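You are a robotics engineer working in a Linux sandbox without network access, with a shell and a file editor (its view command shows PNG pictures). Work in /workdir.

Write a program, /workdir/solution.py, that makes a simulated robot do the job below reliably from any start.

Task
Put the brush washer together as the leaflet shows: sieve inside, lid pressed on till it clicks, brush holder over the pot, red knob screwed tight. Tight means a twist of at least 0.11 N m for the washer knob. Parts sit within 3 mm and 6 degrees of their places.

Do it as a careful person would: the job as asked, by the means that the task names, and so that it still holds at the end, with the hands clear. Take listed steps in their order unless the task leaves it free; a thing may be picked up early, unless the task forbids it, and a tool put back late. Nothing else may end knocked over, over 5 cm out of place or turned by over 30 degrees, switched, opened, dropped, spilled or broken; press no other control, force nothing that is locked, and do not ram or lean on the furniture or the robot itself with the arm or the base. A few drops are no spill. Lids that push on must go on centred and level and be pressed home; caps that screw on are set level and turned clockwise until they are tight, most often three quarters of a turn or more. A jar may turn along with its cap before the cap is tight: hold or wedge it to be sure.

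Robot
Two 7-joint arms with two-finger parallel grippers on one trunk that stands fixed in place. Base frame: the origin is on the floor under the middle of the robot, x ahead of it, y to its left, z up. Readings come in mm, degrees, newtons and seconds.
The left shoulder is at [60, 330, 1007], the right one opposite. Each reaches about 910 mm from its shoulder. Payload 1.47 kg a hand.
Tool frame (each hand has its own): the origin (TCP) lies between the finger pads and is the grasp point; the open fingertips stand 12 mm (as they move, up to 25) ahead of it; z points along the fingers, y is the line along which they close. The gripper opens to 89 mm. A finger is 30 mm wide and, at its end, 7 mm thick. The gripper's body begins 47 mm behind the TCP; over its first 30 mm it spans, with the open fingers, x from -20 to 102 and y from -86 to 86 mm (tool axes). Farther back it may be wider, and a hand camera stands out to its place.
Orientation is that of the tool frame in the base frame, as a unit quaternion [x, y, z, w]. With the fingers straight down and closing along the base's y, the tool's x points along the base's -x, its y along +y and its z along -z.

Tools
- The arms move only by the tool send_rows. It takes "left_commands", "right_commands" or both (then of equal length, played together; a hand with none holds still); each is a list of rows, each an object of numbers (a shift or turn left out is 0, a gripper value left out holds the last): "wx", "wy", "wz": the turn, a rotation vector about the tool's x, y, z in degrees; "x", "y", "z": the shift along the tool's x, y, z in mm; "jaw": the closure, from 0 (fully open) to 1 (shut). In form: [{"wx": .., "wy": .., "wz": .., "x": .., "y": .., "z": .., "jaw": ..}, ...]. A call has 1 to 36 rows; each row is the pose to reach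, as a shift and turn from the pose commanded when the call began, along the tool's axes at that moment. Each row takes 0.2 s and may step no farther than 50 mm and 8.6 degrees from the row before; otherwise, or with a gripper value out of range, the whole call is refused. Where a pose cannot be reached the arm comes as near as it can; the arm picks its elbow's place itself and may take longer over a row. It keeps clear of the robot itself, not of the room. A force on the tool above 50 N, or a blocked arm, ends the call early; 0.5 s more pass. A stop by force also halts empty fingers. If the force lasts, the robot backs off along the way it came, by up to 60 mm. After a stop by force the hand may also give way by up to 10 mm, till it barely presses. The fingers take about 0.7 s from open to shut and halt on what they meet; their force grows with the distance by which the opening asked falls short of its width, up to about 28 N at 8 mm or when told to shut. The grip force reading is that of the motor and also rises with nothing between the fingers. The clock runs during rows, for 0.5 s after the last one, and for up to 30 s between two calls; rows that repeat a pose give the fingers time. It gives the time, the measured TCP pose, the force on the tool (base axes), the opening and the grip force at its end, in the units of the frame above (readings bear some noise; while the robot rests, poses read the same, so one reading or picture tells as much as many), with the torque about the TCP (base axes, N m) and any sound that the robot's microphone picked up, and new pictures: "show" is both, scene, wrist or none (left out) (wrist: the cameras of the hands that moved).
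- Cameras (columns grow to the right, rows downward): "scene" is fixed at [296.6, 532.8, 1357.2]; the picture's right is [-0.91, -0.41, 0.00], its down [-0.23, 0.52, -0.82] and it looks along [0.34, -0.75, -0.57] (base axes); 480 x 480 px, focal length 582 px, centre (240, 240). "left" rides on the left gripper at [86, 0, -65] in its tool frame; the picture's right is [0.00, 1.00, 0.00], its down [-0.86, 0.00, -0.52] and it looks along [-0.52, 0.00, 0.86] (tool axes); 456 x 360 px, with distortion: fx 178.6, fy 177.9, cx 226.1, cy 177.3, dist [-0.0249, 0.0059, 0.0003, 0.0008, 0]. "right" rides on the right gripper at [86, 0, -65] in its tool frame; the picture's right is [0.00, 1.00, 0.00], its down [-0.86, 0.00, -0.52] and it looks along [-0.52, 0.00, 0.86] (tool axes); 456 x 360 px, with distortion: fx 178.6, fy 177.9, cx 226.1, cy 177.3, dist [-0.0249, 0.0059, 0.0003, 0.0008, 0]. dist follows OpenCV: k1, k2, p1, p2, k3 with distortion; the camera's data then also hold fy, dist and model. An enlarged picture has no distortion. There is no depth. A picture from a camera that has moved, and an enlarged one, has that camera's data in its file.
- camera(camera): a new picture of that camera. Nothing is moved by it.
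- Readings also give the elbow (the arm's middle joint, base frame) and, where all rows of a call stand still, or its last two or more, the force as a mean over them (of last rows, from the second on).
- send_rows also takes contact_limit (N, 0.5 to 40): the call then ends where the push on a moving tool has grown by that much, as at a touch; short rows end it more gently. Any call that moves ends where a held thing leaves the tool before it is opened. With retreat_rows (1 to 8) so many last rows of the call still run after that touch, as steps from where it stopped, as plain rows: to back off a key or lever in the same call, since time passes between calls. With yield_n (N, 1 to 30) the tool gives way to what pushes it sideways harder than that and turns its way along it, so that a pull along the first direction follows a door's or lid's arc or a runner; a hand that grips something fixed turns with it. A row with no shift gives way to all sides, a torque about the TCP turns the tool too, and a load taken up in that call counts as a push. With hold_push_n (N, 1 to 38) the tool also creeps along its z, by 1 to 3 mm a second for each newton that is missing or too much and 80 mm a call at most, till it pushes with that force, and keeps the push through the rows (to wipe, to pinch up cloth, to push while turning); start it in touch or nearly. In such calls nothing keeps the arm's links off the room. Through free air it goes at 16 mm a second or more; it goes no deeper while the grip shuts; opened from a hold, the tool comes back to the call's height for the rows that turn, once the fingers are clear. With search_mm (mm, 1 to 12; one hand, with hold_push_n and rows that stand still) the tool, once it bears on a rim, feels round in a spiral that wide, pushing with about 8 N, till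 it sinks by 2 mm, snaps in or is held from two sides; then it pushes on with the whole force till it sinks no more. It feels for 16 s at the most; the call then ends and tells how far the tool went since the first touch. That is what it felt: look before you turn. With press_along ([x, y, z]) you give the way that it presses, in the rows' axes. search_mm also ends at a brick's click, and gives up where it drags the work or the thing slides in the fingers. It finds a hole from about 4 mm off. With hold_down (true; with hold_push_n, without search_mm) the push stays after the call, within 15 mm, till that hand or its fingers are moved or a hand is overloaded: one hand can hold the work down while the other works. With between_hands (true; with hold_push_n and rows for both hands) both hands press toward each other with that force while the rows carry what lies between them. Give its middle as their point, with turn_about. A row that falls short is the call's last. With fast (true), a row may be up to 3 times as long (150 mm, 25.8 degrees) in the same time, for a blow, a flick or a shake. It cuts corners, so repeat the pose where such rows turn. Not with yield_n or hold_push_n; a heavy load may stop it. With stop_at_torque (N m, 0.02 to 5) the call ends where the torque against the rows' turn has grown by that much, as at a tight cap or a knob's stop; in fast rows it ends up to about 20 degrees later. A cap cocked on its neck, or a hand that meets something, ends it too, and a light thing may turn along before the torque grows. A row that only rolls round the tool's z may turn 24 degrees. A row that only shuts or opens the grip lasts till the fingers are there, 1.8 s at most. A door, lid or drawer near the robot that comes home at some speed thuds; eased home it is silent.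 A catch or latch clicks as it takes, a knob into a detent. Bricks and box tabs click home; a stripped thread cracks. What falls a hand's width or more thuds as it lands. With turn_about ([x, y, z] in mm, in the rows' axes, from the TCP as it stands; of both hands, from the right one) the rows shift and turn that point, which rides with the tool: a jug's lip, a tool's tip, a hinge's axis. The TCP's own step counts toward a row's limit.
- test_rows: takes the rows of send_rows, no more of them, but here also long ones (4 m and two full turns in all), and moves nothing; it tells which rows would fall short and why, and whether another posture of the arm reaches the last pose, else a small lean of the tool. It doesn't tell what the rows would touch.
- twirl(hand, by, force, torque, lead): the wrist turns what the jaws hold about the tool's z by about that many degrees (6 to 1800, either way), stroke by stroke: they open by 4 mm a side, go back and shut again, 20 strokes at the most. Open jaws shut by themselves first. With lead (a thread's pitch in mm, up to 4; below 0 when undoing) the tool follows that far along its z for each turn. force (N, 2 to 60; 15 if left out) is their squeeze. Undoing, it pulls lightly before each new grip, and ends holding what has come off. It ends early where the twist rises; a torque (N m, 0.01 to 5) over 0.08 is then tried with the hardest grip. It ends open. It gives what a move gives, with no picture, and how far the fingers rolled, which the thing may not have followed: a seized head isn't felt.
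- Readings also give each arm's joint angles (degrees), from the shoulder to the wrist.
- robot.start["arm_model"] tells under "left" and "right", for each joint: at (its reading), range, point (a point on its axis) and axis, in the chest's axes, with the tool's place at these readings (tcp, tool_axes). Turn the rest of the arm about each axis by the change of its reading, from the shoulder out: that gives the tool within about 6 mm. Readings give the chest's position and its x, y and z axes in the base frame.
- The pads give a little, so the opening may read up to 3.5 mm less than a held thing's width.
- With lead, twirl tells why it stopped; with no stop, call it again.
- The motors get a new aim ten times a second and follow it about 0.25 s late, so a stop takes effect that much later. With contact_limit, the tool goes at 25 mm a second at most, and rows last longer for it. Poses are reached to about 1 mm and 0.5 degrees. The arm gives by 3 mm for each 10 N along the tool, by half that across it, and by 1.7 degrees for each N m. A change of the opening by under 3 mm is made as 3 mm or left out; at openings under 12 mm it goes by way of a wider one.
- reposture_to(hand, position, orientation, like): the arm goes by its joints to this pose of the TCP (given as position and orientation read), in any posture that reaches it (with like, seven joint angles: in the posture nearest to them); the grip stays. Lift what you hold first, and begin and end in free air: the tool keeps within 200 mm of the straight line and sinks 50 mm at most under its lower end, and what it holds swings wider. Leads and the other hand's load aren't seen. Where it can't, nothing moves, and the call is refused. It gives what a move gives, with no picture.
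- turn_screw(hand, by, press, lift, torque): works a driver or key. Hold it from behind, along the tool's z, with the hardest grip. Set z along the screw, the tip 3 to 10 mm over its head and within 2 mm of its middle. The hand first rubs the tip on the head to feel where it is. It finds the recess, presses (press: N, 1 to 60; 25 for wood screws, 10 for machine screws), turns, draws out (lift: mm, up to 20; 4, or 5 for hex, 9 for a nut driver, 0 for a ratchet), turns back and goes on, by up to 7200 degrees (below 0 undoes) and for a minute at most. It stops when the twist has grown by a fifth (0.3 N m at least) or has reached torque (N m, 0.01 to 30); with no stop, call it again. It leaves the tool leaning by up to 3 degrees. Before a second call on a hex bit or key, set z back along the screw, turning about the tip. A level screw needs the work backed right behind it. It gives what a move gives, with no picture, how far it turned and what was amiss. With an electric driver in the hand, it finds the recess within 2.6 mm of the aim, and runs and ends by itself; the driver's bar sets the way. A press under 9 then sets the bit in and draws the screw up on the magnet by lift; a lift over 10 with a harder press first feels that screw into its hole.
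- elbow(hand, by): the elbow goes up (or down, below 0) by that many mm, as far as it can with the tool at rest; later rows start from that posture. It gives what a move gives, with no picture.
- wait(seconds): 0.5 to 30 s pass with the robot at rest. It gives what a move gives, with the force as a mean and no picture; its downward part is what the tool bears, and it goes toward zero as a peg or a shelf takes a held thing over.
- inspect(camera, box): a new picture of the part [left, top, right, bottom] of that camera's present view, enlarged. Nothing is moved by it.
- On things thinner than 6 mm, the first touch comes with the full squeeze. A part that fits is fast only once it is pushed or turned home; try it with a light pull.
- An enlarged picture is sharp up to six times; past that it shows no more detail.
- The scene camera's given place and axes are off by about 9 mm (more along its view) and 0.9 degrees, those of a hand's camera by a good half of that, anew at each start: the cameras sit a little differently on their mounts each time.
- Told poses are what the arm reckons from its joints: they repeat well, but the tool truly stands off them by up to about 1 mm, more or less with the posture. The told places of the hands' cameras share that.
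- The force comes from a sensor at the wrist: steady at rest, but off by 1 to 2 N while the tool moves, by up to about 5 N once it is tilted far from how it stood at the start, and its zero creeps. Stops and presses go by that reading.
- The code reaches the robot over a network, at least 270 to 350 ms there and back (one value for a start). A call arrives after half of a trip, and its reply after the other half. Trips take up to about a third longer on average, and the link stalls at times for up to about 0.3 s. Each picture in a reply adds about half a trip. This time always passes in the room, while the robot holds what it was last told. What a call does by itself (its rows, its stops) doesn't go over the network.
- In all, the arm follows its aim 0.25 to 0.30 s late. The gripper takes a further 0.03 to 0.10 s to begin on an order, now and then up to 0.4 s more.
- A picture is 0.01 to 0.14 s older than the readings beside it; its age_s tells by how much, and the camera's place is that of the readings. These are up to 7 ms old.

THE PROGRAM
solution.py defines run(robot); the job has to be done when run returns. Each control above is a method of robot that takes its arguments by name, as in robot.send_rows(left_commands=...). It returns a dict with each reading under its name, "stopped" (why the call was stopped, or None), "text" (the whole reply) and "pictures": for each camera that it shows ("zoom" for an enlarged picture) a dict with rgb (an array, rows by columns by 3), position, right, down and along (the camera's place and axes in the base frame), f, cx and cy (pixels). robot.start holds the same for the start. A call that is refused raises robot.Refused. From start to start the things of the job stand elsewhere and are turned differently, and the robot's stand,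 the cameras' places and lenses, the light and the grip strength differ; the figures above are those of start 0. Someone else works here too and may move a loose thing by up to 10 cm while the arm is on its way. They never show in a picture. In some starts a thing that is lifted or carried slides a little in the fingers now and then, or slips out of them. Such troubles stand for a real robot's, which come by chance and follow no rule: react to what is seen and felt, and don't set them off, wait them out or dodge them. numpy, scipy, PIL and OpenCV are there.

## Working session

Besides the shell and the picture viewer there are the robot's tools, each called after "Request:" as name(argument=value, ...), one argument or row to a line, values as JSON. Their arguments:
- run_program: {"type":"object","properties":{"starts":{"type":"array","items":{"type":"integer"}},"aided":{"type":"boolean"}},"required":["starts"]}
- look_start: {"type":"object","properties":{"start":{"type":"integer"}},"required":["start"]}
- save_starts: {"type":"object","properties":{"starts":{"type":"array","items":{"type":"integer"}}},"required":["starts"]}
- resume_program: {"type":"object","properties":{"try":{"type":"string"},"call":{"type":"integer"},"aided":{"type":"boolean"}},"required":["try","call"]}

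Start 0 reads:
time: 0.0
left_position: [380.7, 93.4, 1078.5]
left_orientation: [-0.001, 1.0, 0.0, -0.001]
left_force: [0.0, 0.0, 0.0]
left_moment: [0.0, 0.0, 0.0]
left_finger_gap: 88.8
left_grip_force: 0.0
left_joint angles: [49.9, -15.8, -11.6, 114.6, -3.1, 81.0, -140.6]
left_elbow: [48.9, 360.1, 1303.0]
right_position: [407.1, -219.5, 1075.9]
right_orientation: [0.0, 1.0, 0.0, 0.0]
right_force: [0.0, 0.0, 0.0]
right_moment: [0.0, 0.0, 0.0]
right_finger_gap: 88.8
right_grip_force: 0.1
right_joint angles: [78.1, -34.8, -44.2, 119.7, -23.5, 87.1, -139.3]
right_elbow: [67.1, -471.1, 1269.0]
chest position: [-0.2, 0.1, 1006.9]
chest axes: [[1.0, -0.0002, 0.0], [0.0002, 1.0, 0.0], [0.0, 0.0, 1.0]]
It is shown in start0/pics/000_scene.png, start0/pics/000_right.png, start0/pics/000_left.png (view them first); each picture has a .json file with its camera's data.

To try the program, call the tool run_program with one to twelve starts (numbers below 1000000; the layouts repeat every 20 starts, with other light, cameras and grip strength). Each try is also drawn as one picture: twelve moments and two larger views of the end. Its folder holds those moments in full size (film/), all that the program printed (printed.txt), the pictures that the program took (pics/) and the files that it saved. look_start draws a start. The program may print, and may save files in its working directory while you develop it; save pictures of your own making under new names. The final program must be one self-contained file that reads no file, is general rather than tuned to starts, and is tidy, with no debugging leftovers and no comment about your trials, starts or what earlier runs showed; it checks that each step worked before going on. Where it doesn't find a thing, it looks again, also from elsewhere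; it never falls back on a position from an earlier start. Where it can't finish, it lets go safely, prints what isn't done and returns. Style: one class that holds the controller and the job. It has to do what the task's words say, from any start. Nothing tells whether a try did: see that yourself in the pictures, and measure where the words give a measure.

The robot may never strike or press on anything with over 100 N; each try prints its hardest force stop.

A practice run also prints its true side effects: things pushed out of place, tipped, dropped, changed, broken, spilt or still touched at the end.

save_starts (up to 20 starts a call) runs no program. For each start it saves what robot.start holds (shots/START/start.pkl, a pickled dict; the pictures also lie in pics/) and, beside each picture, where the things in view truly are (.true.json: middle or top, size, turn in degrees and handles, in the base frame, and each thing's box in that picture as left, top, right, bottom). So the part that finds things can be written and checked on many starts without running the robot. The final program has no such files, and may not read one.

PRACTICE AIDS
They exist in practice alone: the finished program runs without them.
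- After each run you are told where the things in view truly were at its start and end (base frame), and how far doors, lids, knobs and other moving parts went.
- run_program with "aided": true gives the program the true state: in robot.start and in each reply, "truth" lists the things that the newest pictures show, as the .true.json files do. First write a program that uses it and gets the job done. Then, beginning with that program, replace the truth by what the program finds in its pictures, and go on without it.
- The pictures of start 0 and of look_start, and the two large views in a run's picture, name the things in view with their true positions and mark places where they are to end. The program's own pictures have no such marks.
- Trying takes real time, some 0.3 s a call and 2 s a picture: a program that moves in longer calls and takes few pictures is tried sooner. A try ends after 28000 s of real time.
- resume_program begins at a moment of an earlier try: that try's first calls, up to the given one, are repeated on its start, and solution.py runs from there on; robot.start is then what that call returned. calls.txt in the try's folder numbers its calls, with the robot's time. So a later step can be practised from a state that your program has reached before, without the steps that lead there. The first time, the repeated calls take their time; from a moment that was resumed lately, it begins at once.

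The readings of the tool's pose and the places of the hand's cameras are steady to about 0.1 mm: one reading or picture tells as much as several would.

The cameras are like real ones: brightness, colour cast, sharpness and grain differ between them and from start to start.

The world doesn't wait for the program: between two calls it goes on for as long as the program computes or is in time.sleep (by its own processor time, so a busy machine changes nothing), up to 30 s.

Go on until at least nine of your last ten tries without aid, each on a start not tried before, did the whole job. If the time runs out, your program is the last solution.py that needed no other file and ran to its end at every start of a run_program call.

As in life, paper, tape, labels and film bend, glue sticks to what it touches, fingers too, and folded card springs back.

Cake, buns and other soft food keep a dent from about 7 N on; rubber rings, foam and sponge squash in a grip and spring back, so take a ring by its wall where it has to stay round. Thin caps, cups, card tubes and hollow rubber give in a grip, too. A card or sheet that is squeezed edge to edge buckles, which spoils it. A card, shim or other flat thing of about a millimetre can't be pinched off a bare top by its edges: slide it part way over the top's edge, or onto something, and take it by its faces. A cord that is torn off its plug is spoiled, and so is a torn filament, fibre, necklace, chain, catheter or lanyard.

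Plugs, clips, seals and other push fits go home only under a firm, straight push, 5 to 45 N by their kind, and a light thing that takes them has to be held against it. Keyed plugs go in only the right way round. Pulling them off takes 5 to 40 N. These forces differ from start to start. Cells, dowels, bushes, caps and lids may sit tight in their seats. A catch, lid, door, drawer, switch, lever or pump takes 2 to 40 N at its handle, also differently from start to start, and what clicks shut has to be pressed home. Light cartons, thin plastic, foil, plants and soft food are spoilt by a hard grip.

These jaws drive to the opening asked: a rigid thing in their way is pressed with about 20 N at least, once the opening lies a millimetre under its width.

```bash
cd /workdir; ls -laR . | head -50; cat start0/pics/*.json; nproc; free -g; python3 -V
```

```text
.:
total 16
drwxr-xr-x  4 agent agent 4096 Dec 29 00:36 .
drwxr-xr-x 22 root  root  4096 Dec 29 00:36 ..
drwxr-xr-x  2 agent agent 4096 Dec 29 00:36 pics
drwxr-xr-x  3 agent agent 4096 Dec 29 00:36 start0

./pics:
total 8
drwxr-xr-x 2 agent agent 4096 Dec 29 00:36 .
drwxr-xr-x 4 agent agent 4096 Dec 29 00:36 ..

./start0:
total 12
drwxr-xr-x 3 agent agent 4096 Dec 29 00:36 .
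drwxr-xr-x 4 agent agent 4096 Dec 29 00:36 ..
drwxr-xr-x 2 agent agent 4096 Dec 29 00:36 pics

./start0/pics:
total 876
drwxr-xr-x 2 agent agent   4096 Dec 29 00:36 .
drwxr-xr-x 3 agent agent   4096 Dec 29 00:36 ..
-rw-r--r-- 1 agent agent    270 Jan  1  1970 000_left.json
-rw-r--r-- 1 agent agent 250157 Jan  1  1970 000_left.png
-rw-r--r-- 1 agent agent    269 Jan  1  1970 000_right.json
-rw-r--r-- 1 agent agent 247483 Jan  1  1970 000_right.png
-rw-r--r-- 1 agent agent    196 Jan  1  1970 000_scene.json
-rw-r--r-- 1 agent agent 369298 Jan  1  1970 000_scene.png
{"position": [293.6, 94.0, 1143.1], "right": [-0.0013, 1.0, 0.0007], "down": [0.8572, 0.0007, 0.5149], "along": [0.5149, 0.0012, -0.8572], "f": 178.6, "cx": 226.1, "cy": 177.3, "fy": 177.9, "dist": [-0.0249, 0.0059, 0.0003, 0.0008, 0], "model": "radial", "age_s": 0.042}{"position": [320.2, -221.0, 1140.1], "right": [0.0005, 1.0, 0.0003], "down": [0.8562, -0.0006, 0.5167], "along": [0.5167, 0.0, -0.8562], "f": 178.6, "cx": 226.1, "cy": 177.3, "fy": 177.9, "dist": [-0.0249, 0.0059, 0.0003, 0.0008, 0], "model": "radial", "age_s": 0.031}{"position": [296.6, 532.8, 1357.2], "right": [-0.9111, -0.4123, 0.0], "down": [-0.2336, 0.5162, -0.824], "along": [0.3397, -0.7507, -0.5666], "f": 582.1, "cx": 240.0, "cy": 240.0, "age_s": 0.098}2
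               total        used        free      shared  buff/cache   available
Mem:               3           0           3           0           0           3
Swap:              0           0           0
Python 3.13.15
```

View /workdir/start0/pics/000_scene.png

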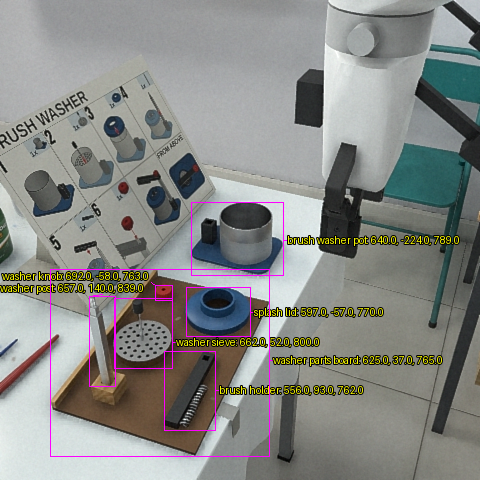

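View /workdir/start0/pics/000_right.png

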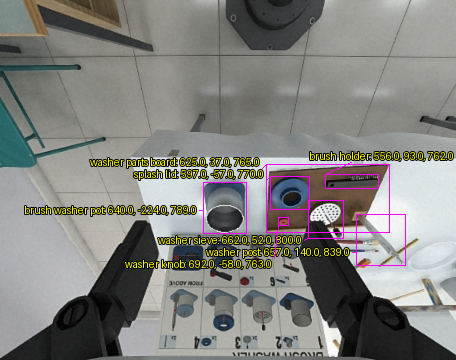

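View /workdir/start0/pics/000_left.png

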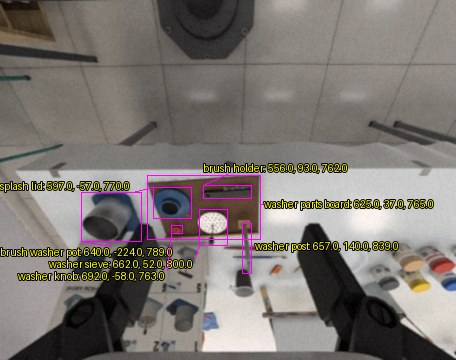

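Request:
save_starts(
  starts=[0,1,2,3,4,5,6,7,8,9,10,11,12,13,14,15,16,17,18,19],
)

```text
shots/0: start.pkl, pics/000_scene.true.json, pics/000_right.true.json, pics/000_left.true.json
shots/1: start.pkl, pics/000_scene.true.json, pics/000_right.true.json, pics/000_left.true.json
shots/2: start.pkl, pics/000_scene.true.json, pics/000_right.true.json, pics/000_left.true.json
shots/3: start.pkl, pics/000_scene.true.json, pics/000_right.true.json, pics/000_left.true.json
shots/4: start.pkl, pics/000_scene.true.json, pics/000_right.true.json, pics/000_left.true.json
shots/5: start.pkl, pics/000_scene.true.json, pics/000_right.true.json, pics/000_left.true.json
shots/6: start.pkl, pics/000_scene.true.json, pics/000_right.true.json, pics/000_left.true.json
shots/7: start.pkl, pics/000_scene.true.json, pics/000_right.true.json, pics/000_left.true.json
shots/8: start.pkl, pics/000_scene.true.json, pics/000_right.true.json, pics/000_left.true.json
shots/9: start.pkl, pics/000_scene.true.json, pics/000_right.true.json, pics/000_left.true.json
shots/10: start.pkl, pics/000_scene.true.json, pics/000_right.true.json, pics/000_left.true.json
shots/11: start.pkl, pics/000_scene.true.json, pics/000_right.true.json, pics/000_left.true.json
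shots/12: start.pkl, pics/000_scene.true.json, pics/000_right.true.json, pics/000_left.true.json
shots/13: start.pkl, pics/000_scene.true.json, pics/000_right.true.json, pics/000_left.true.json
shots/14: start.pkl, pics/000_scene.true.json, pics/000_right.true.json, pics/000_left.true.json
shots/15: start.pkl, pics/000_scene.true.json, pics/000_right.true.json, pics/000_left.true.json
shots/16: start.pkl, pics/000_scene.true.json, pics/000_right.true.json, pics/000_left.true.json
shots/17: start.pkl, pics/000_scene.true.json, pics/000_right.true.json, pics/000_left.true.json
shots/18: start.pkl, pics/000_scene.true.json, pics/000_right.true.json, pics/000_left.true.json
shots/19: start.pkl, pics/000_scene.true.json, pics/000_right.true.json, pics/000_left.true.json
```

Request:
look_start(
  start=1,
)

```text
time: 0.0
left_position: [375.9, 110.2, 1101.9]
left_orientation: [0.0, 1.0, 0.0, 0.0]
left_force: [0.0, 0.0, 0.0]
left_moment: [0.0, 0.0, 0.0]
left_finger_gap: 88.9
left_grip_force: 0.0
left_joint angles: [60.3, -19.2, -20.7, 112.8, -6.7, 85.3, -138.8]
left_elbow: [51.2, 383.0, 1299.9]
right_position: [438.5, -240.2, 1089.4]
right_orientation: [0.0, 1.0, 0.0, 0.0]
right_force: [0.0, 0.0, 0.0]
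right_moment: [0.0, 0.0, 0.0]
right_finger_gap: 88.9
right_grip_force: 0.1
right_joint angles: [94.1, -41.9, -54.8, 112.1, -33.2, 94.4, -135.3]
right_elbow: [114.9, -500.2, 1245.2]
chest position: [-0.0, -0.0, 1007.1]
chest axes: [[1.0, -0.0002, 0.0], [0.0002, 1.0, 0.0], [0.0, 0.0, 1.0]]
pictures: runs/002_start1/pics/000_scene.png, runs/002_start1/pics/000_right.png, runs/002_start1/pics/000_left.png
```

```bash
cd /workdir; cat shots/0/pics/000_scene.true.json; echo; ls shots/0/pics; python3 -c "
import pickle,pprint
d=pickle.load(open('shots/0/start.pkl','rb'))
for k,v in d.items():
    if k=='pictures':
        for c,p in v.items(): print(c,{a:(b if a!='rgb' else b.shape) for a,b in p.items()})
    else: print(k, repr(v))
"; pip list 2>/dev/null; which gcc g++ cc clang
```

```text
{"time_s": 0.0, "things": [{"name": "brush washer pot", "centre": [640.0, -224.0, 789.0], "size": [144.0, 108.0, 78.0], "yaw": 2.0, "tilt": 0, "foot_top_z": [750.0, 828.0], "box": [191, 202, 283, 275]}, {"name": "washer sieve", "centre": [662.0, 52.0, 800.0], "size": [81.0, 81.0, 88.0], "yaw": -86.0, "tilt": 0, "foot_top_z": [756.0, 844.0], "box": [114, 298, 172, 368]}, {"name": "washer post", "centre": [657.0, 140.0, 839.0], "size": [12.0, 12.0, 166.0], "yaw": -86.0, "tilt": 0, "foot_top_z": [756.0, 922.0], "box": [89, 296, 115, 386]}, {"name": "brush holder", "centre": [556.0, 93.0, 762.0], "size": [123.0, 30.0, 12.0], "yaw": -86.0, "tilt": 0, "foot_top_z": [756.0, 768.0], "box": [164, 351, 215, 430]}, {"name": "splash lid", "centre": [597.0, -57.0, 770.0], "size": [98.0, 98.0, 29.0], "yaw": -86.0, "tilt": 0, "foot_top_z": [756.0, 785.0], "box": [186, 287, 250, 336]}, {"name": "washer knob", "centre": [692.0, -58.0, 763.0], "size": [26.0, 26.0, 14.0], "yaw": -86.0, "tilt": 0, "foot_top_z":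 [756.0, 770.0], "box": [155, 285, 172, 300]}, {"name": "washer parts board", "centre": [625.0, 37.0, 765.0], "size": [290.0, 200.0, 31.0], "yaw": -86.0, "tilt": 0, "foot_top_z": [750.0, 781.0], "box": [50, 269, 269, 456]}]}
000_left.json
000_left.png
000_left.true.json
000_right.json
000_right.png
000_right.true.json
000_scene.json
000_scene.png
000_scene.true.json
stopped None
text 'time: 0.0\nleft_position: [380.7, 93.4, 1078.5]\nleft_orientation: [-0.001, 1.0, 0.0, -0.001]\nleft_force: [0.0, 0.0, 0.0]\nleft_moment: [0.0, 0.0, 0.0]\nleft_finger_gap: 88.8\nleft_grip_force: 0.0\nleft_joint angles: [49.9, -15.8, -11.6, 114.6, -3.1, 81.0, -140.6]\nleft_elbow: [48.9, 360.1, 1303.0]\nright_position: [407.1, -219.5, 1075.9]\nright_orientation: [0.0, 1.0, 0.0, 0.0]\nright_force: [0.0, 0.0, 0.0]\nright_moment: [0.0, 0.0, 0.0]\nright_finger_gap: 88.8\nright_grip_force: 0.1\nright_joint angles: [78.1, -34.8, -44.2, 119.7, -23.5, 87.1, -139.3]\nright_elbow: [67.1, -471.1, 1269.0]\nchest position: [-0.2, 0.1, 1006.9]\nchest axes: [[1.0, -0.0002, 0.0], [0.0002, 1.0, 0.0], [0.0, 0.0, 1.0]]'
time 0.0
left_position [380.7, 93.4, 1078.5]
left_orientation [-0.001, 1.0, 0.0, -0.001]
left_force [0.0, 0.0, 0.0]
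left_moment [0.0, 0.0, 0.0]
left_finger_gap 88.8
left_grip_force 0.0
left_joint angles [49.9, -15.8, -11.6, 114.6, -3.1, 81.0, -140.6]
left_elbow [48.9, 360.1, 1303.0]
right_position [407.1, -219.5, 1075.9]
right_orientation [0.0, 1.0, 0.0, 0.0]
right_force [0.0, 0.0, 0.0]
right_moment [0.0, 0.0, 0.0]
right_finger_gap 88.8
right_grip_force 0.1
right_joint angles [78.1, -34.8, -44.2, 119.7, -23.5, 87.1, -139.3]
right_elbow [67.1, -471.1, 1269.0]
chest position [-0.2, 0.1, 1006.9]
chest axes [[1.0, -0.0002, 0.0], [0.0002, 1.0, 0.0], [0.0, 0.0, 1.0]]
scene {'position': array([ 296.6,  532.8, 1357.2]), 'right': array([-0.9111, -0.4123,  0.    ]), 'down': array([-0.2336,  0.5162, -0.824 ]), 'along': array([ 0.3397, -0.7507, -0.5666]), 'f': 582.1, 'cx': 240.0, 'cy': 240.0, 'age_s': 0.098, 'rgb': (480, 480, 3)}
right {'position': array([ 320.2, -221. , 1140.1]), 'right': array([5.e-04, 1.e+00, 3.e-04]), 'down': array([ 8.562e-01, -6.000e-04,  5.167e-01]), 'along': array([ 0.5167,  0.    , -0.8562]), 'f': 178.6, 'cx': 226.1, 'cy': 177.3, 'fy': 177.9, 'dist': array([-0.0249,  0.0059,  0.0003,  0.0008,  0.    ]), 'model': 'radial', 'age_s': 0.031, 'rgb': (360, 456, 3)}
left {'position': array([ 293.6,   94. , 1143.1]), 'right': array([-1.3e-03,  1.0e+00,  7.0e-04]), 'down': array([8.572e-01, 7.000e-04, 5.149e-01]), 'along': array([ 0.5149,  0.0012, -0.8572]), 'f': 178.6, 'cx': 226.1, 'cy': 177.3, 'fy': 177.9, 'dist': array([-0.0249,  0.0059,  0.0003,  0.0008,  0.    ]), 'model': 'radial', 'age_s': 0.042, 'rgb': (360, 456, 3)}
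arm_model {'left': {'at': [49.94, -15.82, -11.57, 114.59, -3.08, 81.04, -140.62], 'range': [[-175.0, 175.0], [-116.0, 118.0], [-175.0, 175.0], [-3.0, 181.0], [-175.0, 175.0], [-95.0, 178.0], [-175.0, 175.0]], 'point': [[60.0, 330.0, 0.0], [60.0, 330.0, 0.0], [8.6, 391.1, 281.9], [48.5, 360.0, 295.9], [322.4, 141.4, 318.4], [322.4, 141.4, 318.4], [381.0, 93.3, 221.3]], 'axis': [[0.0, 0.0, -1.0], [0.7654, 0.6436, 0.0], [0.1755, -0.2087, -0.9621], [0.6256, 0.7782, -0.0547], [-0.7642, 0.6254, 0.1574], [0.6331, 0.774, -0.0016], [0.0024, 0.0001, 1.0]], 'slides': [False, False, False, False, False, False, False], 'tcp': [380.6, 93.3, 71.5], 'tool_axes': [[-1.0, -0.0017, 0.0024], [-0.0017, 1.0, -0.0001], [-0.0024, -0.0001, -1.0]]}, 'right': {'at': [78.06, -34.82, -44.18, 119.68, -23.51, 87.12, -139.27], 'range': [[-175.0, 175.0], [-116.0, 118.0], [-175.0, 175.0], [-3.0, 181.0], [-175.0, 175.0], [-95.0, 178.0], [-175.0, 175.0]], 'point': [[60.0, -330.0, 0.0], [60.0, -330.0, 0.0], [25.4, -493.7, 240.5], [67.6, -471.0, 262.0], [349.6, -268.8, 315.6], [349.6, -268.8, 315.6], [407.2, -219.3, 218.6]], 'axis': [[0.0, 0.0, 1.0], [-0.9784, 0.2069, 0.0], [-0.1182, -0.5586, 0.821], [-0.5833, 0.7081, 0.3979], [0.7567, 0.6518, -0.0508], [-0.6526, 0.7577, -0.0005], [-0.0001, -0.0007, -1.0]], 'slides': [False, False, False, False, False, False, False], 'tcp': [407.2, -219.4, 68.8], 'tool_axes': [[-1.0, -0.0001, 0.0001], [-0.0001, 1.0, -0.0007], [-0.0001, -0.0007, -1.0]]}}which: no gcc in (/usr/local/sbin:/usr/local/bin:/usr/sbin:/usr/bin:/sbin:/bin)
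which: no g++ in (/usr/local/sbin:/usr/local/bin:/usr/sbin:/usr/bin:/sbin:/bin)
which: no cc in (/usr/local/sbin:/usr/local/bin:/usr/sbin:/usr/bin:/sbin:/bin)
which: no clang in (/usr/local/sbin:/usr/local/bin:/usr/sbin:/usr/bin:/sbin:/bin)
```

```bash
cd /workdir; mkdir -p v; python3 -c "
from PIL import Image
for k in range(2):
    W=Image.new('RGB',(480*4,480*3))
    for i in range(10):
        W.paste(Image.open(f'shots/{k*10+i}/pics/000_scene.png'),((i%4)*480,(i//4)*480))
    W.save(f'v/scenes{k}.png')
"
```

```text
(no output)
```

View /workdir/v/scenes0.png

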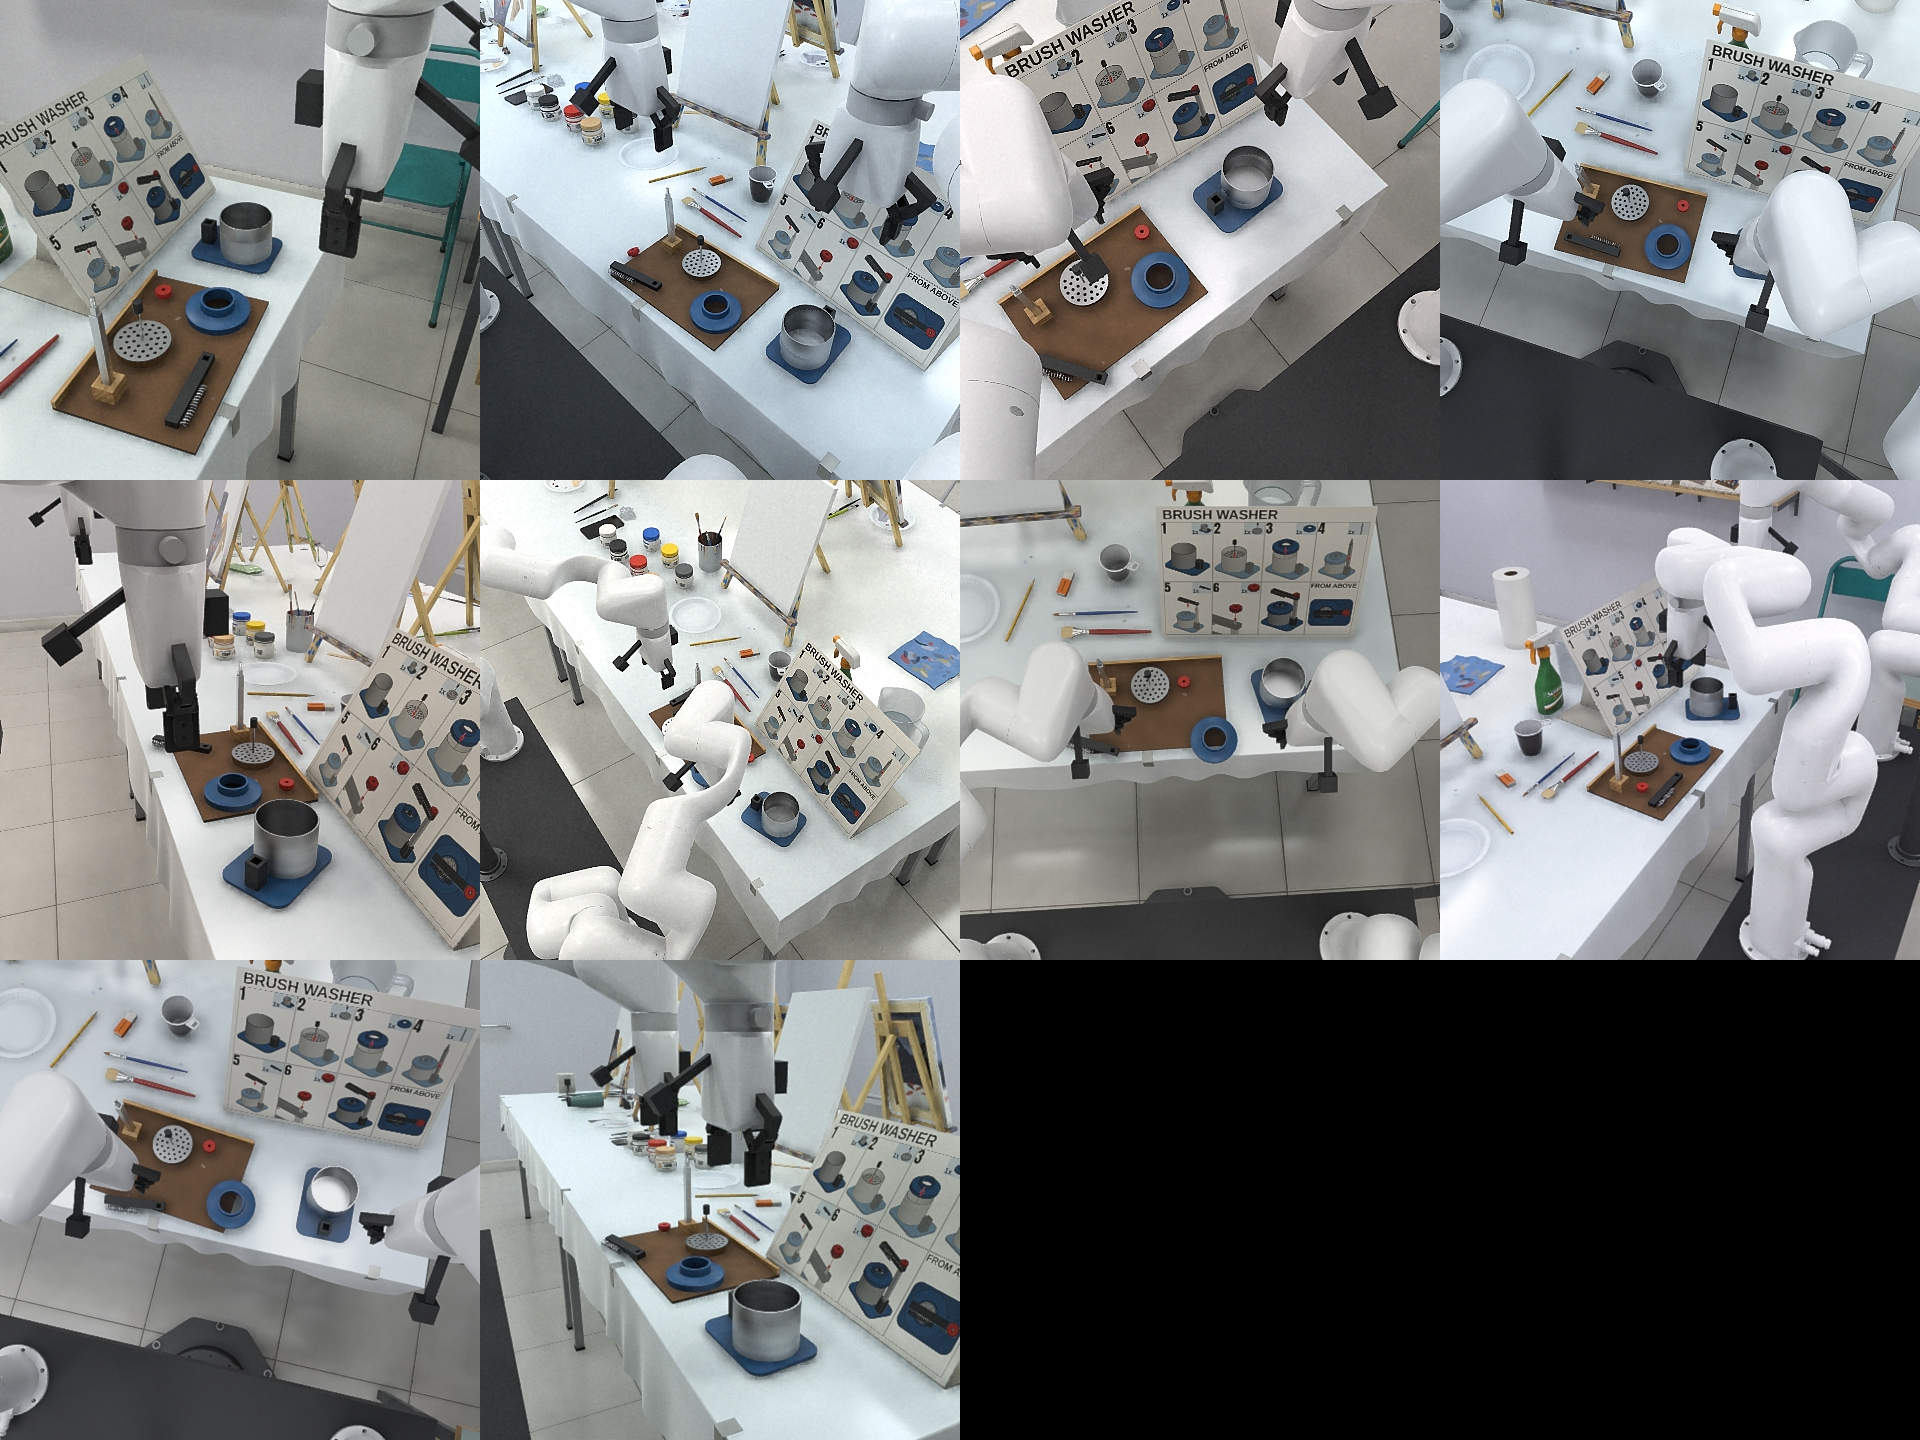

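View /workdir/v/scenes1.png

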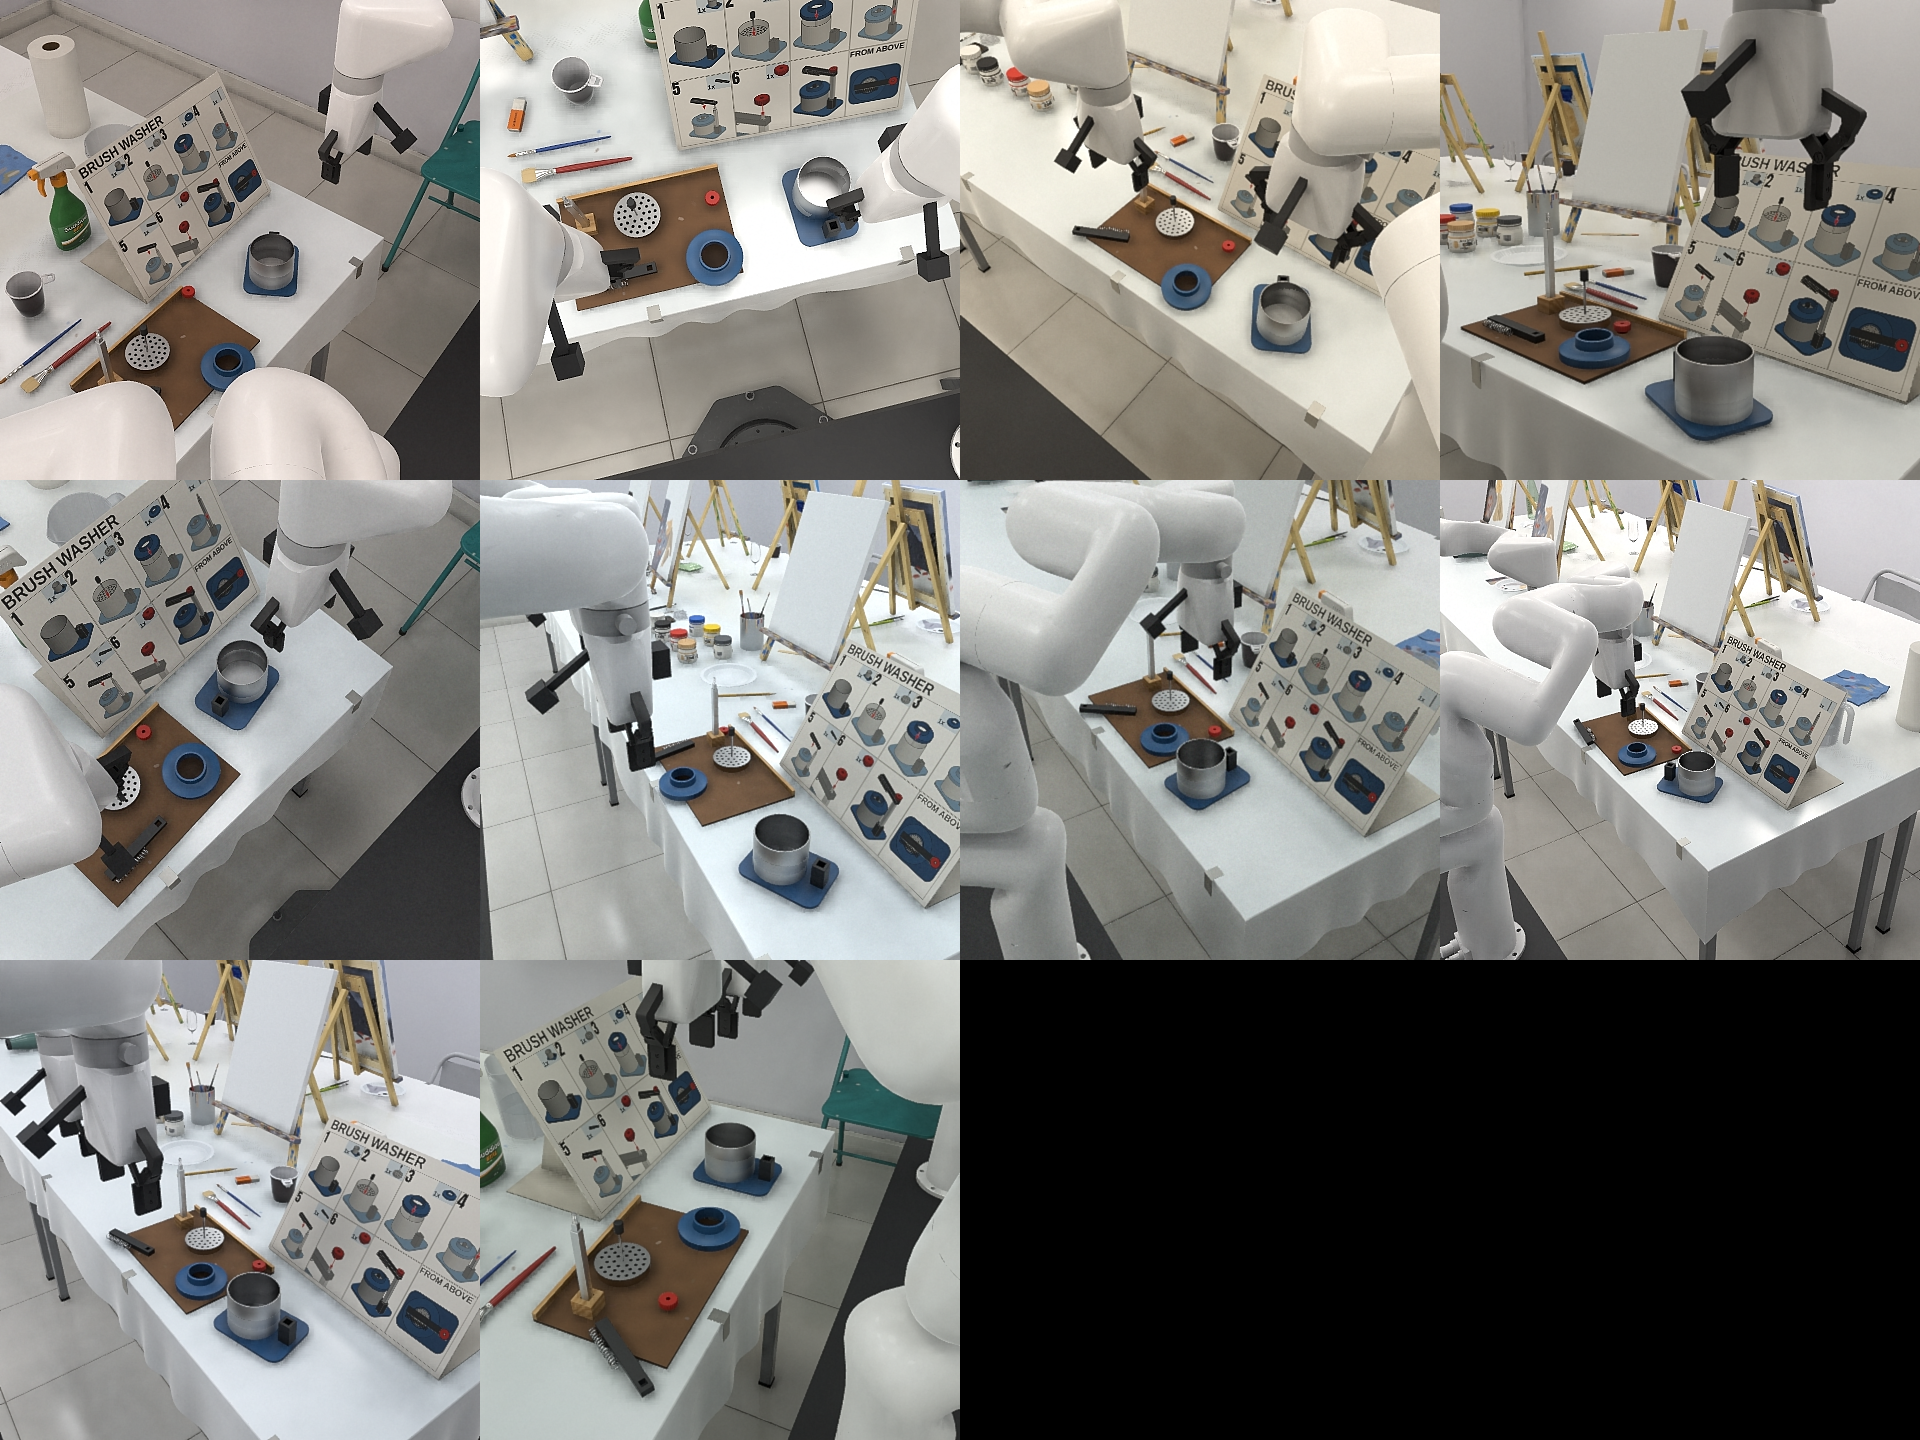

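```bash
cd /workdir; python3 -c "
import json,pickle,numpy as np
for s in range(20):
    T={}
    for c in ['scene','left','right']:
        for t in json.load(open(f'shots/{s}/pics/000_{c}.true.json'))['things']:
            T[t['name']]=t
    d=pickle.load(open(f'shots/{s}/start.pkl','rb'))
    print('==',s,d['left_position'],d['right_position'],d['chest position'], d['pictures']['left']['f'],d['pictures']['left']['dist'],d['pictures']['left']['rgb'].shape, d['pictures']['right']['f'])
    print('   '+' | '.join(f\"{n.split()[-1]} {[int(x) for x in t['centre']]} {int(t['yaw'])}\"+(f\" tilt{t['tilt']}\" if t['tilt'] else '') for n,t in sorted(T.items())))
    print('   ',[ [int(x) for x in t['size']] for n,t in sorted(T.items())]) if s<6 else 0
"
```

```text
== 0 [380.7, 93.4, 1078.5] [407.1, -219.5, 1075.9] [-0.2, 0.1, 1006.9] 178.6 [-0.0249  0.0059  0.0003  0.0008  0.    ] (360, 456, 3) 178.6
   holder [556, 93, 762] -86 | pot [640, -224, 789] 2 | lid [597, -57, 770] -86 | knob [692, -58, 763] -86 | board [625, 37, 765] -86 | post [657, 140, 839] -86 | sieve [662, 52, 800] -86
    [[123, 30, 12], [144, 108, 78], [98, 98, 29], [26, 26, 14], [290, 200, 31], [12, 12, 166], [81, 81, 88]]
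== 1 [375.9, 110.2, 1101.9] [438.5, -240.2, 1089.4] [-0.0, -0.0, 1007.1] 178.6 [-0.0249  0.0059  0.0003  0.0008  0.    ] (360, 456, 3) 178.6
   paintbrush [643, 205, 754] 89 | holder [339, 154, 762] -78 | leaflet [664, -180, 883] -95 | pot [458, -201, 789] 3 | lid [391, -31, 770] -87 | knob [387, 214, 760] -169 tilt28 | board [421, 63, 765] -87 | post [457, 165, 839] -87 | sieve [459, 77, 800] -87 | paintbrush [594, 180, 756] 87
    [[190, 8, 8], [123, 30, 12], [420, 193, 265], [144, 108, 78], [98, 98, 29], [26, 26, 14], [290, 200, 31], [12, 12, 166], [81, 81, 88], [200, 26, 13]]
== 2 [454.8, 84.3, 1024.9] [391.3, -247.3, 1109.7] [-0.0, -0.1, 1006.8] 178.6 [-0.0249  0.0059  0.0003  0.0008  0.    ] (360, 456, 3) 178.6Traceback (most recent call last):
  File "<string>", line 10, in <module>
    print('   '+' | '.join(f"{n.split()[-1]} {[int(x) for x in t['centre']]} {int(t['yaw'])}"+(f" tilt{t['tilt']}" if t['tilt'] else '') for n,t in sorted(T.items())))
                ~~~~~~~~~~^^^^^^^^^^^^^^^^^^^^^^^^^^^^^^^^^^^^^^^^^^^^^^^^^^^^^^^^^^^^^^^^^^^^^^^^^^^^^^^^^^^^^^^^^^^^^^^^^^^^^^^^^^^^^^^^^^^^^^^^^^^^^^^^^^^^^^^^^^^^
  File "<string>", line 10, in <genexpr>
    print('   '+' | '.join(f"{n.split()[-1]} {[int(x) for x in t['centre']]} {int(t['yaw'])}"+(f" tilt{t['tilt']}" if t['tilt'] else '') for n,t in sorted(T.items())))
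                                                                                  ~^^^^^^^
KeyError: 'yaw'
```

```bash
cd /workdir; python3 -c "
import json,pickle,numpy as np
names={}
for s in range(20):
    T={}
    for c in ['scene','left','right']:
        for t in json.load(open(f'shots/{s}/pics/000_{c}.true.json'))['things']:
            T[t['name']]=t; names[t['name']]=t
    d=pickle.load(open(f'shots/{s}/start.pkl','rb'))
    print('==',s,d['left_position'],d['right_position'])
    print('   '+' | '.join(f\"{n.split()[-1]} {[int(x) for x in t['centre']]} {int(t.get('yaw',999))}\"+(f\" tilt{t['tilt']}\" if t.get('tilt') else '') for n,t in sorted(T.items()) if 'centre' in t and ('washer' in n or 'holder' in n or 'lid' in n or 'leaf' in n)))
for n,t in names.items(): print(t)
"
```

```text
== 0 [380.7, 93.4, 1078.5] [407.1, -219.5, 1075.9]
   holder [556, 93, 762] -86 | pot [640, -224, 789] 2 | lid [597, -57, 770] -86 | knob [692, -58, 763] -86 | board [625, 37, 765] -86 | post [657, 140, 839] -86 | sieve [662, 52, 800] -86
== 1 [375.9, 110.2, 1101.9] [438.5, -240.2, 1089.4]
   holder [339, 154, 762] -78 | leaflet [664, -180, 883] -95 | pot [458, -201, 789] 3 | lid [391, -31, 770] -87 | knob [387, 214, 760] -169 tilt28 | board [421, 63, 765] -87 | post [457, 165, 839] -87 | sieve [459, 77, 800] -87
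== 2 [454.8, 84.3, 1024.9] [391.3, -247.3, 1109.7]
   holder [371, 195, 762] -144 | leaflet [671, -184, 883] -92 | pot [454, -223, 789] 92 | lid [405, -12, 770] -90 | knob [493, -38, 763] -125 | board [440, 80, 765] -90 | post [480, 180, 839] -90 | sieve [478, 92, 800] -90
== 3 [382.7, 82.4, 1076.6] [398.0, -235.5, 1043.0]
   holder [404, 98, 762] 89 | leaflet [711, -247, 883] -90 | pot [487, -266, 789] -81 | lid [440, -58, 770] -87 | knob [535, -62, 763] -87 | board [471, 36, 765] -87 | post [506, 137, 839] -87 | sieve [508, 49, 800] -87
== 4 [398.0, 544.7, 1063.8] [420.6, -329.3, 1046.5]
   holder [520, 125, 762] -39 | pot [577, -250, 789] -146 | lid [760, 625, 809] -16 | lid [568, -66, 770] -90 | knob [663, -74, 763] -90 | post [643, 126, 839] -90 | sieve [641, 38, 800] -90
== 5 [451.1, 102.7, 1004.5] [362.7, -287.4, 1081.1]
   holder [576, 181, 762] -179 | pot [541, -283, 789] 109 | lid [484, -76, 770] -144 | knob [593, -103, 763] -83 | board [546, 39, 765] -90 | post [586, 139, 839] -90 | sieve [480, 85, 800] 23
== 6 [445.3, 125.8, 1025.4] [396.4, -239.4, 1059.2]
   holder [483, 168, 762] -112 tilt6 | pot [572, -243, 789] -167 | lid [482, -91, 769] 166 tilt6 | knob [613, -35, 763] 115 | board [571, 25, 765] -90 | post [610, 125, 839] -90 | sieve [609, 37, 800] -90
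== 7 [389.8, 44.8, 1056.7] [425.8, -361.6, 1108.5]
   holder [415, 84, 762] -91 | leaflet [716, -250, 883] -94 | pot [483, -277, 789] -150 | lid [440, -69, 770] -91 | knob [469, 107, 763] -65 | board [477, 22, 765] -91 | post [520, 121, 839] -91 | sieve [516, 33, 800] -91
== 8 [428.5, 174.0, 1011.7] [415.8, -260.6, 1083.4]
   holder [432, 193, 761] -85 tilt12 | leaflet [771, -142, 883] -89 | pot [520, -184, 789] -179 | lid [476, 4, 770] 87 | knob [584, 74, 763] 107 | board [532, 140, 765] -96 | post [582, 235, 839] -96 | sieve [571, 148, 800] -96
== 9 [440.7, 141.0, 1002.0] [426.6, -179.6, 1006.5]
   holder [380, 198, 761] -76 tilt12 | leaflet [712, -144, 883] -90 | pot [469, -169, 789] 94 | lid [459, 31, 770] -88 | knob [487, 259, 763] 33 | board [490, 124, 765] -88 | post [526, 226, 839] -88 | sieve [528, 138, 800] -88
== 10 [444.3, 674.9, 978.2] [413.4, -208.9, 1073.8]
   holder [482, 235, 762] -61 | leaflet [769, -155, 883] -89 | pot [532, -174, 789] -57 | lid [710, 725, 809] -16 | lid [446, 72, 770] -113 | knob [618, -13, 763] -20 | post [580, 230, 839] -90 | sieve [578, 142, 800] -90
== 11 [415.6, 203.2, 1082.4] [427.4, -178.2, 1056.2]
   holder [476, 190, 762] -90 | leaflet [773, -166, 883] -92 | pot [529, -176, 789] -179 | lid [475, 28, 770] 107 | knob [579, 8, 763] 25 | board [540, 130, 765] -90 | post [580, 230, 839] -90 | sieve [578, 142, 800] -90
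== 12 [454.0, 93.5, 1001.7] [445.1, -254.4, 1075.8]
   holder [468, 202, 762] 116 | leaflet [772, -158, 883] -90 | pot [521, -210, 789] 32 | lid [465, -31, 770] 70 tilt7 | knob [595, -37, 763] 135 | board [540, 80, 765] -90 | post [580, 180, 839] -90 | sieve [578, 92, 800] -90
== 13 [383.8, 565.4, 1070.5] [495.9, -338.7, 1028.2]
   holder [530, 136, 762] -89 | leaflet [823, -184, 883] -91 | pot [558, -219, 789] 70 | lid [561, -16, 770] -89 | knob [647, 19, 763] 105 | post [633, 177, 839] -89 | sieve [633, 89, 800] -89
== 14 [425.7, 182.0, 1017.1] [423.3, -186.6, 1050.9]
   holder [419, 156, 762] -86 | leaflet [721, -130, 883] -87 | pot [518, -162, 789] 102 | lid [459, 6, 770] -86 | knob [567, 17, 763] -162 | board [487, 100, 765] -86 | post [520, 203, 839] -86 | sieve [524, 115, 800] -86
== 15 [438.3, 148.7, 1018.6] [400.8, -231.1, 1042.7]
   holder [567, 138, 762] -170 | pot [625, -274, 789] -60 | lid [552, 10, 770] 29 | knob [714, 157, 763] -12 | board [640, 30, 765] -90 | post [680, 130, 839] -90 | sieve [678, 42, 800] -90
== 16 [464.7, 262.7, 1009.5] [444.0, -131.2, 1042.7]
   holder [405, 198, 762] 142 | leaflet [714, -159, 883] -90 | pot [467, -106, 789] 8 | lid [455, 38, 770] -90 | knob [554, 5, 763] -81 | board [490, 130, 765] -90 | post [530, 230, 839] -90 | sieve [528, 142, 800] -90
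== 17 [472.5, 249.0, 1006.5] [436.1, -155.4, 1057.1]
   holder [539, 217, 762] 81 tilt16 | pot [638, -140, 789] 122 | lid [594, 34, 770] -94 | knob [690, -6, 763] 67 | board [635, 123, 765] -94 | post [681, 220, 839] -94 | sieve [674, 133, 800] -94
== 18 [420.7, 193.4, 1033.2] [374.2, -115.3, 1095.2]
   holder [497, 230, 762] -74 | pot [578, -117, 789] -76 | lid [555, 38, 770] -90 | knob [668, 7, 763] -90 | board [590, 130, 765] -90 | post [630, 230, 839] -90 | sieve [628, 142, 800] -90
== 19 [380.6, 95.7, 1096.8] [424.2, -184.8, 1033.6]
   holder [388, 273, 760] 149 tilt7 | leaflet [658, -166, 883] -91 | pot [417, -177, 789] -179 | lid [393, -3, 770] -130 | knob [376, 166, 763] -71 | board [433, 115, 765] -89 | post [471, 216, 839] -89 | sieve [471, 128, 800] -89
{'name': 'brush washer pot', 'centre': [417.0, -177.0, 789.0], 'size': [144.0, 108.0, 78.0], 'yaw': -179.0, 'tilt': 0, 'foot_top_z': [750.0, 828.0], 'box': [198, 68, 265, 162]}
{'name': 'washer sieve', 'centre': [471.0, 128.0, 800.0], 'size': [81.0, 81.0, 88.0], 'yaw': -89.0, 'tilt': 0, 'foot_top_z': [756.0, 844.0], 'box': [365, 123, 435, 167]}
{'name': 'washer post', 'centre': [471.0, 216.0, 839.0], 'size': [12.0, 12.0, 166.0], 'yaw': -89.0, 'tilt': 0, 'foot_top_z': [756.0, 922.0], 'box': [438, 145, 461, 160]}
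{'name': 'brush holder', 'centre': [388.0, 273.0, 760.0], 'size': [123.0, 30.0, 12.0], 'yaw': 149.0, 'tilt': 7, 'foot_top_z': [749.0, 772.0], 'box': [452, 118, 461, 131]}
{'name': 'splash lid', 'centre': [393.0, -3.0, 770.0], 'size': [98.0, 98.0, 29.0], 'yaw': -130.0, 'tilt': 0, 'foot_top_z': [756.0, 785.0], 'box': [304, 68, 368, 131]}
{'name': 'washer knob', 'centre': [376.0, 166.0, 763.0], 'size': [26.0, 26.0, 14.0], 'yaw': -71.0, 'tilt': 0, 'foot_top_z': [756.0, 770.0], 'box': [428, 82, 451, 101]}
{'name': 'washer parts board', 'centre': [433.0, 115.0, 765.0], 'size': [290.0, 200.0, 31.0], 'yaw': -89.0, 'tilt': 0, 'foot_top_z': [750.0, 781.0], 'box': [300, 59, 461, 176]}
{'name': 'brush washer leaflet', 'centre': [658.0, -166.0, 883.0], 'size': [420.0, 193.0, 265.0], 'yaw': -91.0, 'tilt': 0, 'foot_top_z': [750.0, 1015.0], 'box': [94, 181, 363, 361]}
{'name': 'wide 26 mm flat paintbrush', 'centre': [594.0, 230.0, 756.0], 'size': [200.0, 26.0, 13.0], 'yaw': 87.0, 'tilt': 0, 'foot_top_z': [750.0, 763.0], 'box': [364, 191, 449, 201]}
{'name': '6 mm round paintbrush', 'centre': [843.0, 255.0, 754.0], 'size': [190.0, 8.0, 8.0], 'yaw': 89.0, 'tilt': 0, 'foot_top_z': [750.0, 758.0], 'box': [337, 245, 380, 248]}
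{'name': 'plastic cup', 'centre': [784.0, 189.0, 786.0], 'size': [92.0, 67.0, 72.0], 'yaw': -120.0, 'tilt': 0, 'foot_top_z': [750.0, 822.0], 'box': [330, 236, 366, 271]}
{'name': 'water mister trigger', 'centre': [870.0, 60.0, 930.0], 'handles': [[870.0, 67.0, 925.0]], 'moves': 'turns', 'axis': [-1.0, 0.0, 0.0], 'pivot': [870.0, 56.0, 953.0], 'now': -0.0, 'shut_open': [0.0, 20.0]}
{'name': 'eraser', 'centre': [770.0, 320.0, 756.0], 'size': [62.0, 22.0, 12.0], 'yaw': -20.0, 'tilt': 0, 'foot_top_z': [750.0, 762.0], 'box': [370, 229, 394, 247]}
{'name': 'water mister', 'centre': [820.0, -20.0, 862.0], 'size': [99.0, 52.0, 225.0], 'yaw': -90.0, 'tilt': 0, 'foot_top_z': [750.0, 975.0]}
{'name': 'pencil', 'centre': [713.0, 421.0, 753.0], 'size': [165.0, 8.0, 7.0], 'yaw': -22.0, 'tilt': 0, 'foot_top_z': [750.0, 757.0], 'box': [400, 205, 451, 243]}
{'name': 'jar lid', 'centre': [710.0, 725.0, 809.0], 'size': [58.0, 58.0, 13.0], 'yaw': -16.0, 'tilt': 0, 'foot_top_z': [802.0, 815.0]}
{'name': 'ochre paint jar', 'centre': [710.0, 725.0, 781.0], 'size': [60.0, 60.0, 62.0], 'yaw': -16.0, 'tilt': 0, 'foot_top_z': [750.0, 812.0]}
{'name': 'plastic plate', 'centre': [770.0, 550.0, 756.0], 'size': [172.0, 172.0, 12.0], 'yaw': -90.0, 'tilt': 0, 'foot_top_z': [750.0, 762.0], 'box': [433, 215, 461, 247]}
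```

```bash
cd /workdir; cat > solution.py <<'EOF'
import numpy as np, pickle
from scipy.spatial.transform import Rotation as Rot
from PIL import Image

def down(yaw=0, pitch=0):
    return Rot.from_euler('z', yaw, degrees=True) * Rot.from_euler('y', -pitch, degrees=True) * Rot.from_quat([0,1,0,0])

class C:
    def __init__(s, robot):
        s.r = robot; s.last = dict(robot.start); s.n=0
    def pose(s, h):
        return np.array(s.last[h+'_position']), Rot.from_quat(s.last[h+'_orientation'])
    def move(s, h, p, R, jaw=None, step=40, **kw):
        p0,R0 = s.pose(h)
        d = R0.inv().apply(np.array(p,float)-p0); w=(R0.inv()*R).as_rotvec(degrees=True)
        n = max(1,int(np.ceil(max(np.linalg.norm(d)/step, np.linalg.norm(w)/8))))
        rows=[]
        for i in range(1,n+1):
            t=i/n
            row=dict(zip(['x','y','z','wx','wy','wz'],map(float,np.r_[d*t,w*t])))
            if jaw is not None: row['jaw']=jaw
            rows.append(row)
        r = s.r.send_rows(**{h+'_commands':rows}, **kw)
        s.last.update(r); print(r['text']); print('want',p)
        return r
    def save(s,name,pic):
        Image.fromarray(pic['rgb']).save(name+'.png'); pickle.dump((pic,{k:v for k,v in s.last.items() if k!='pictures'}),open(name+'.pkl','wb'))
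    def zoom(s,cam,box,name):
        r=s.r.inspect(camera=cam, box=[int(b) for b in box]); print(r['text'], r.keys()); p=r['pictures']['zoom']; print({k:(v if k!='rgb' else v.shape) for k,v in p.items()})
        s.save(name,p)
    def cam(s,cam,name):
        r=s.r.camera(camera=cam); s.save(name,r['pictures'][cam]); return r['pictures'][cam]
    def zoom_at(s,cam,pic,P,half,name):
        d=np.array(P)-pic['position']; z=d@pic['along']
        u=pic['cx']+pic['f']*(d@pic['right'])/z; v=pic['cy']+pic['f']*(d@pic['down'])/z
        h=half*pic['f']/z
        s.zoom(cam,[max(0,u-h),max(0,v-h),min(pic['rgb'].shape[1],u+h),min(pic['rgb'].shape[0],v+h)],name)

def run(robot):
    c=C(robot)
    T={t['name']:t for t in robot.start['truth']} if isinstance(robot.start['truth'],list) else robot.start['truth']
    print(T)
    c.move('left',[380,300,1080],down())
    c.move('right',[520,-180,1000],down(0,30))
    p=c.cam('right','leaf')
    c.zoom('right',[100,60,356,260],'leafz')
    for i,y in enumerate([-30,-130,-230,-330]):
        c.zoom_at('right',p,[620,y,830],75,f'leaf_lo{i}')
        c.zoom_at('right',p,[690,y,930],75,f'leaf_hi{i}')
EOF
python3 - <<'EOF'
import re
s=open('/workdir/solution.py').read()
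s=s.replace("[520,-180,1000],down(0,30)","[520,-180,960],down(0,20)")
open('/workdir/solution.py','w').write(s)
EOF
```

```text
(no output)
```

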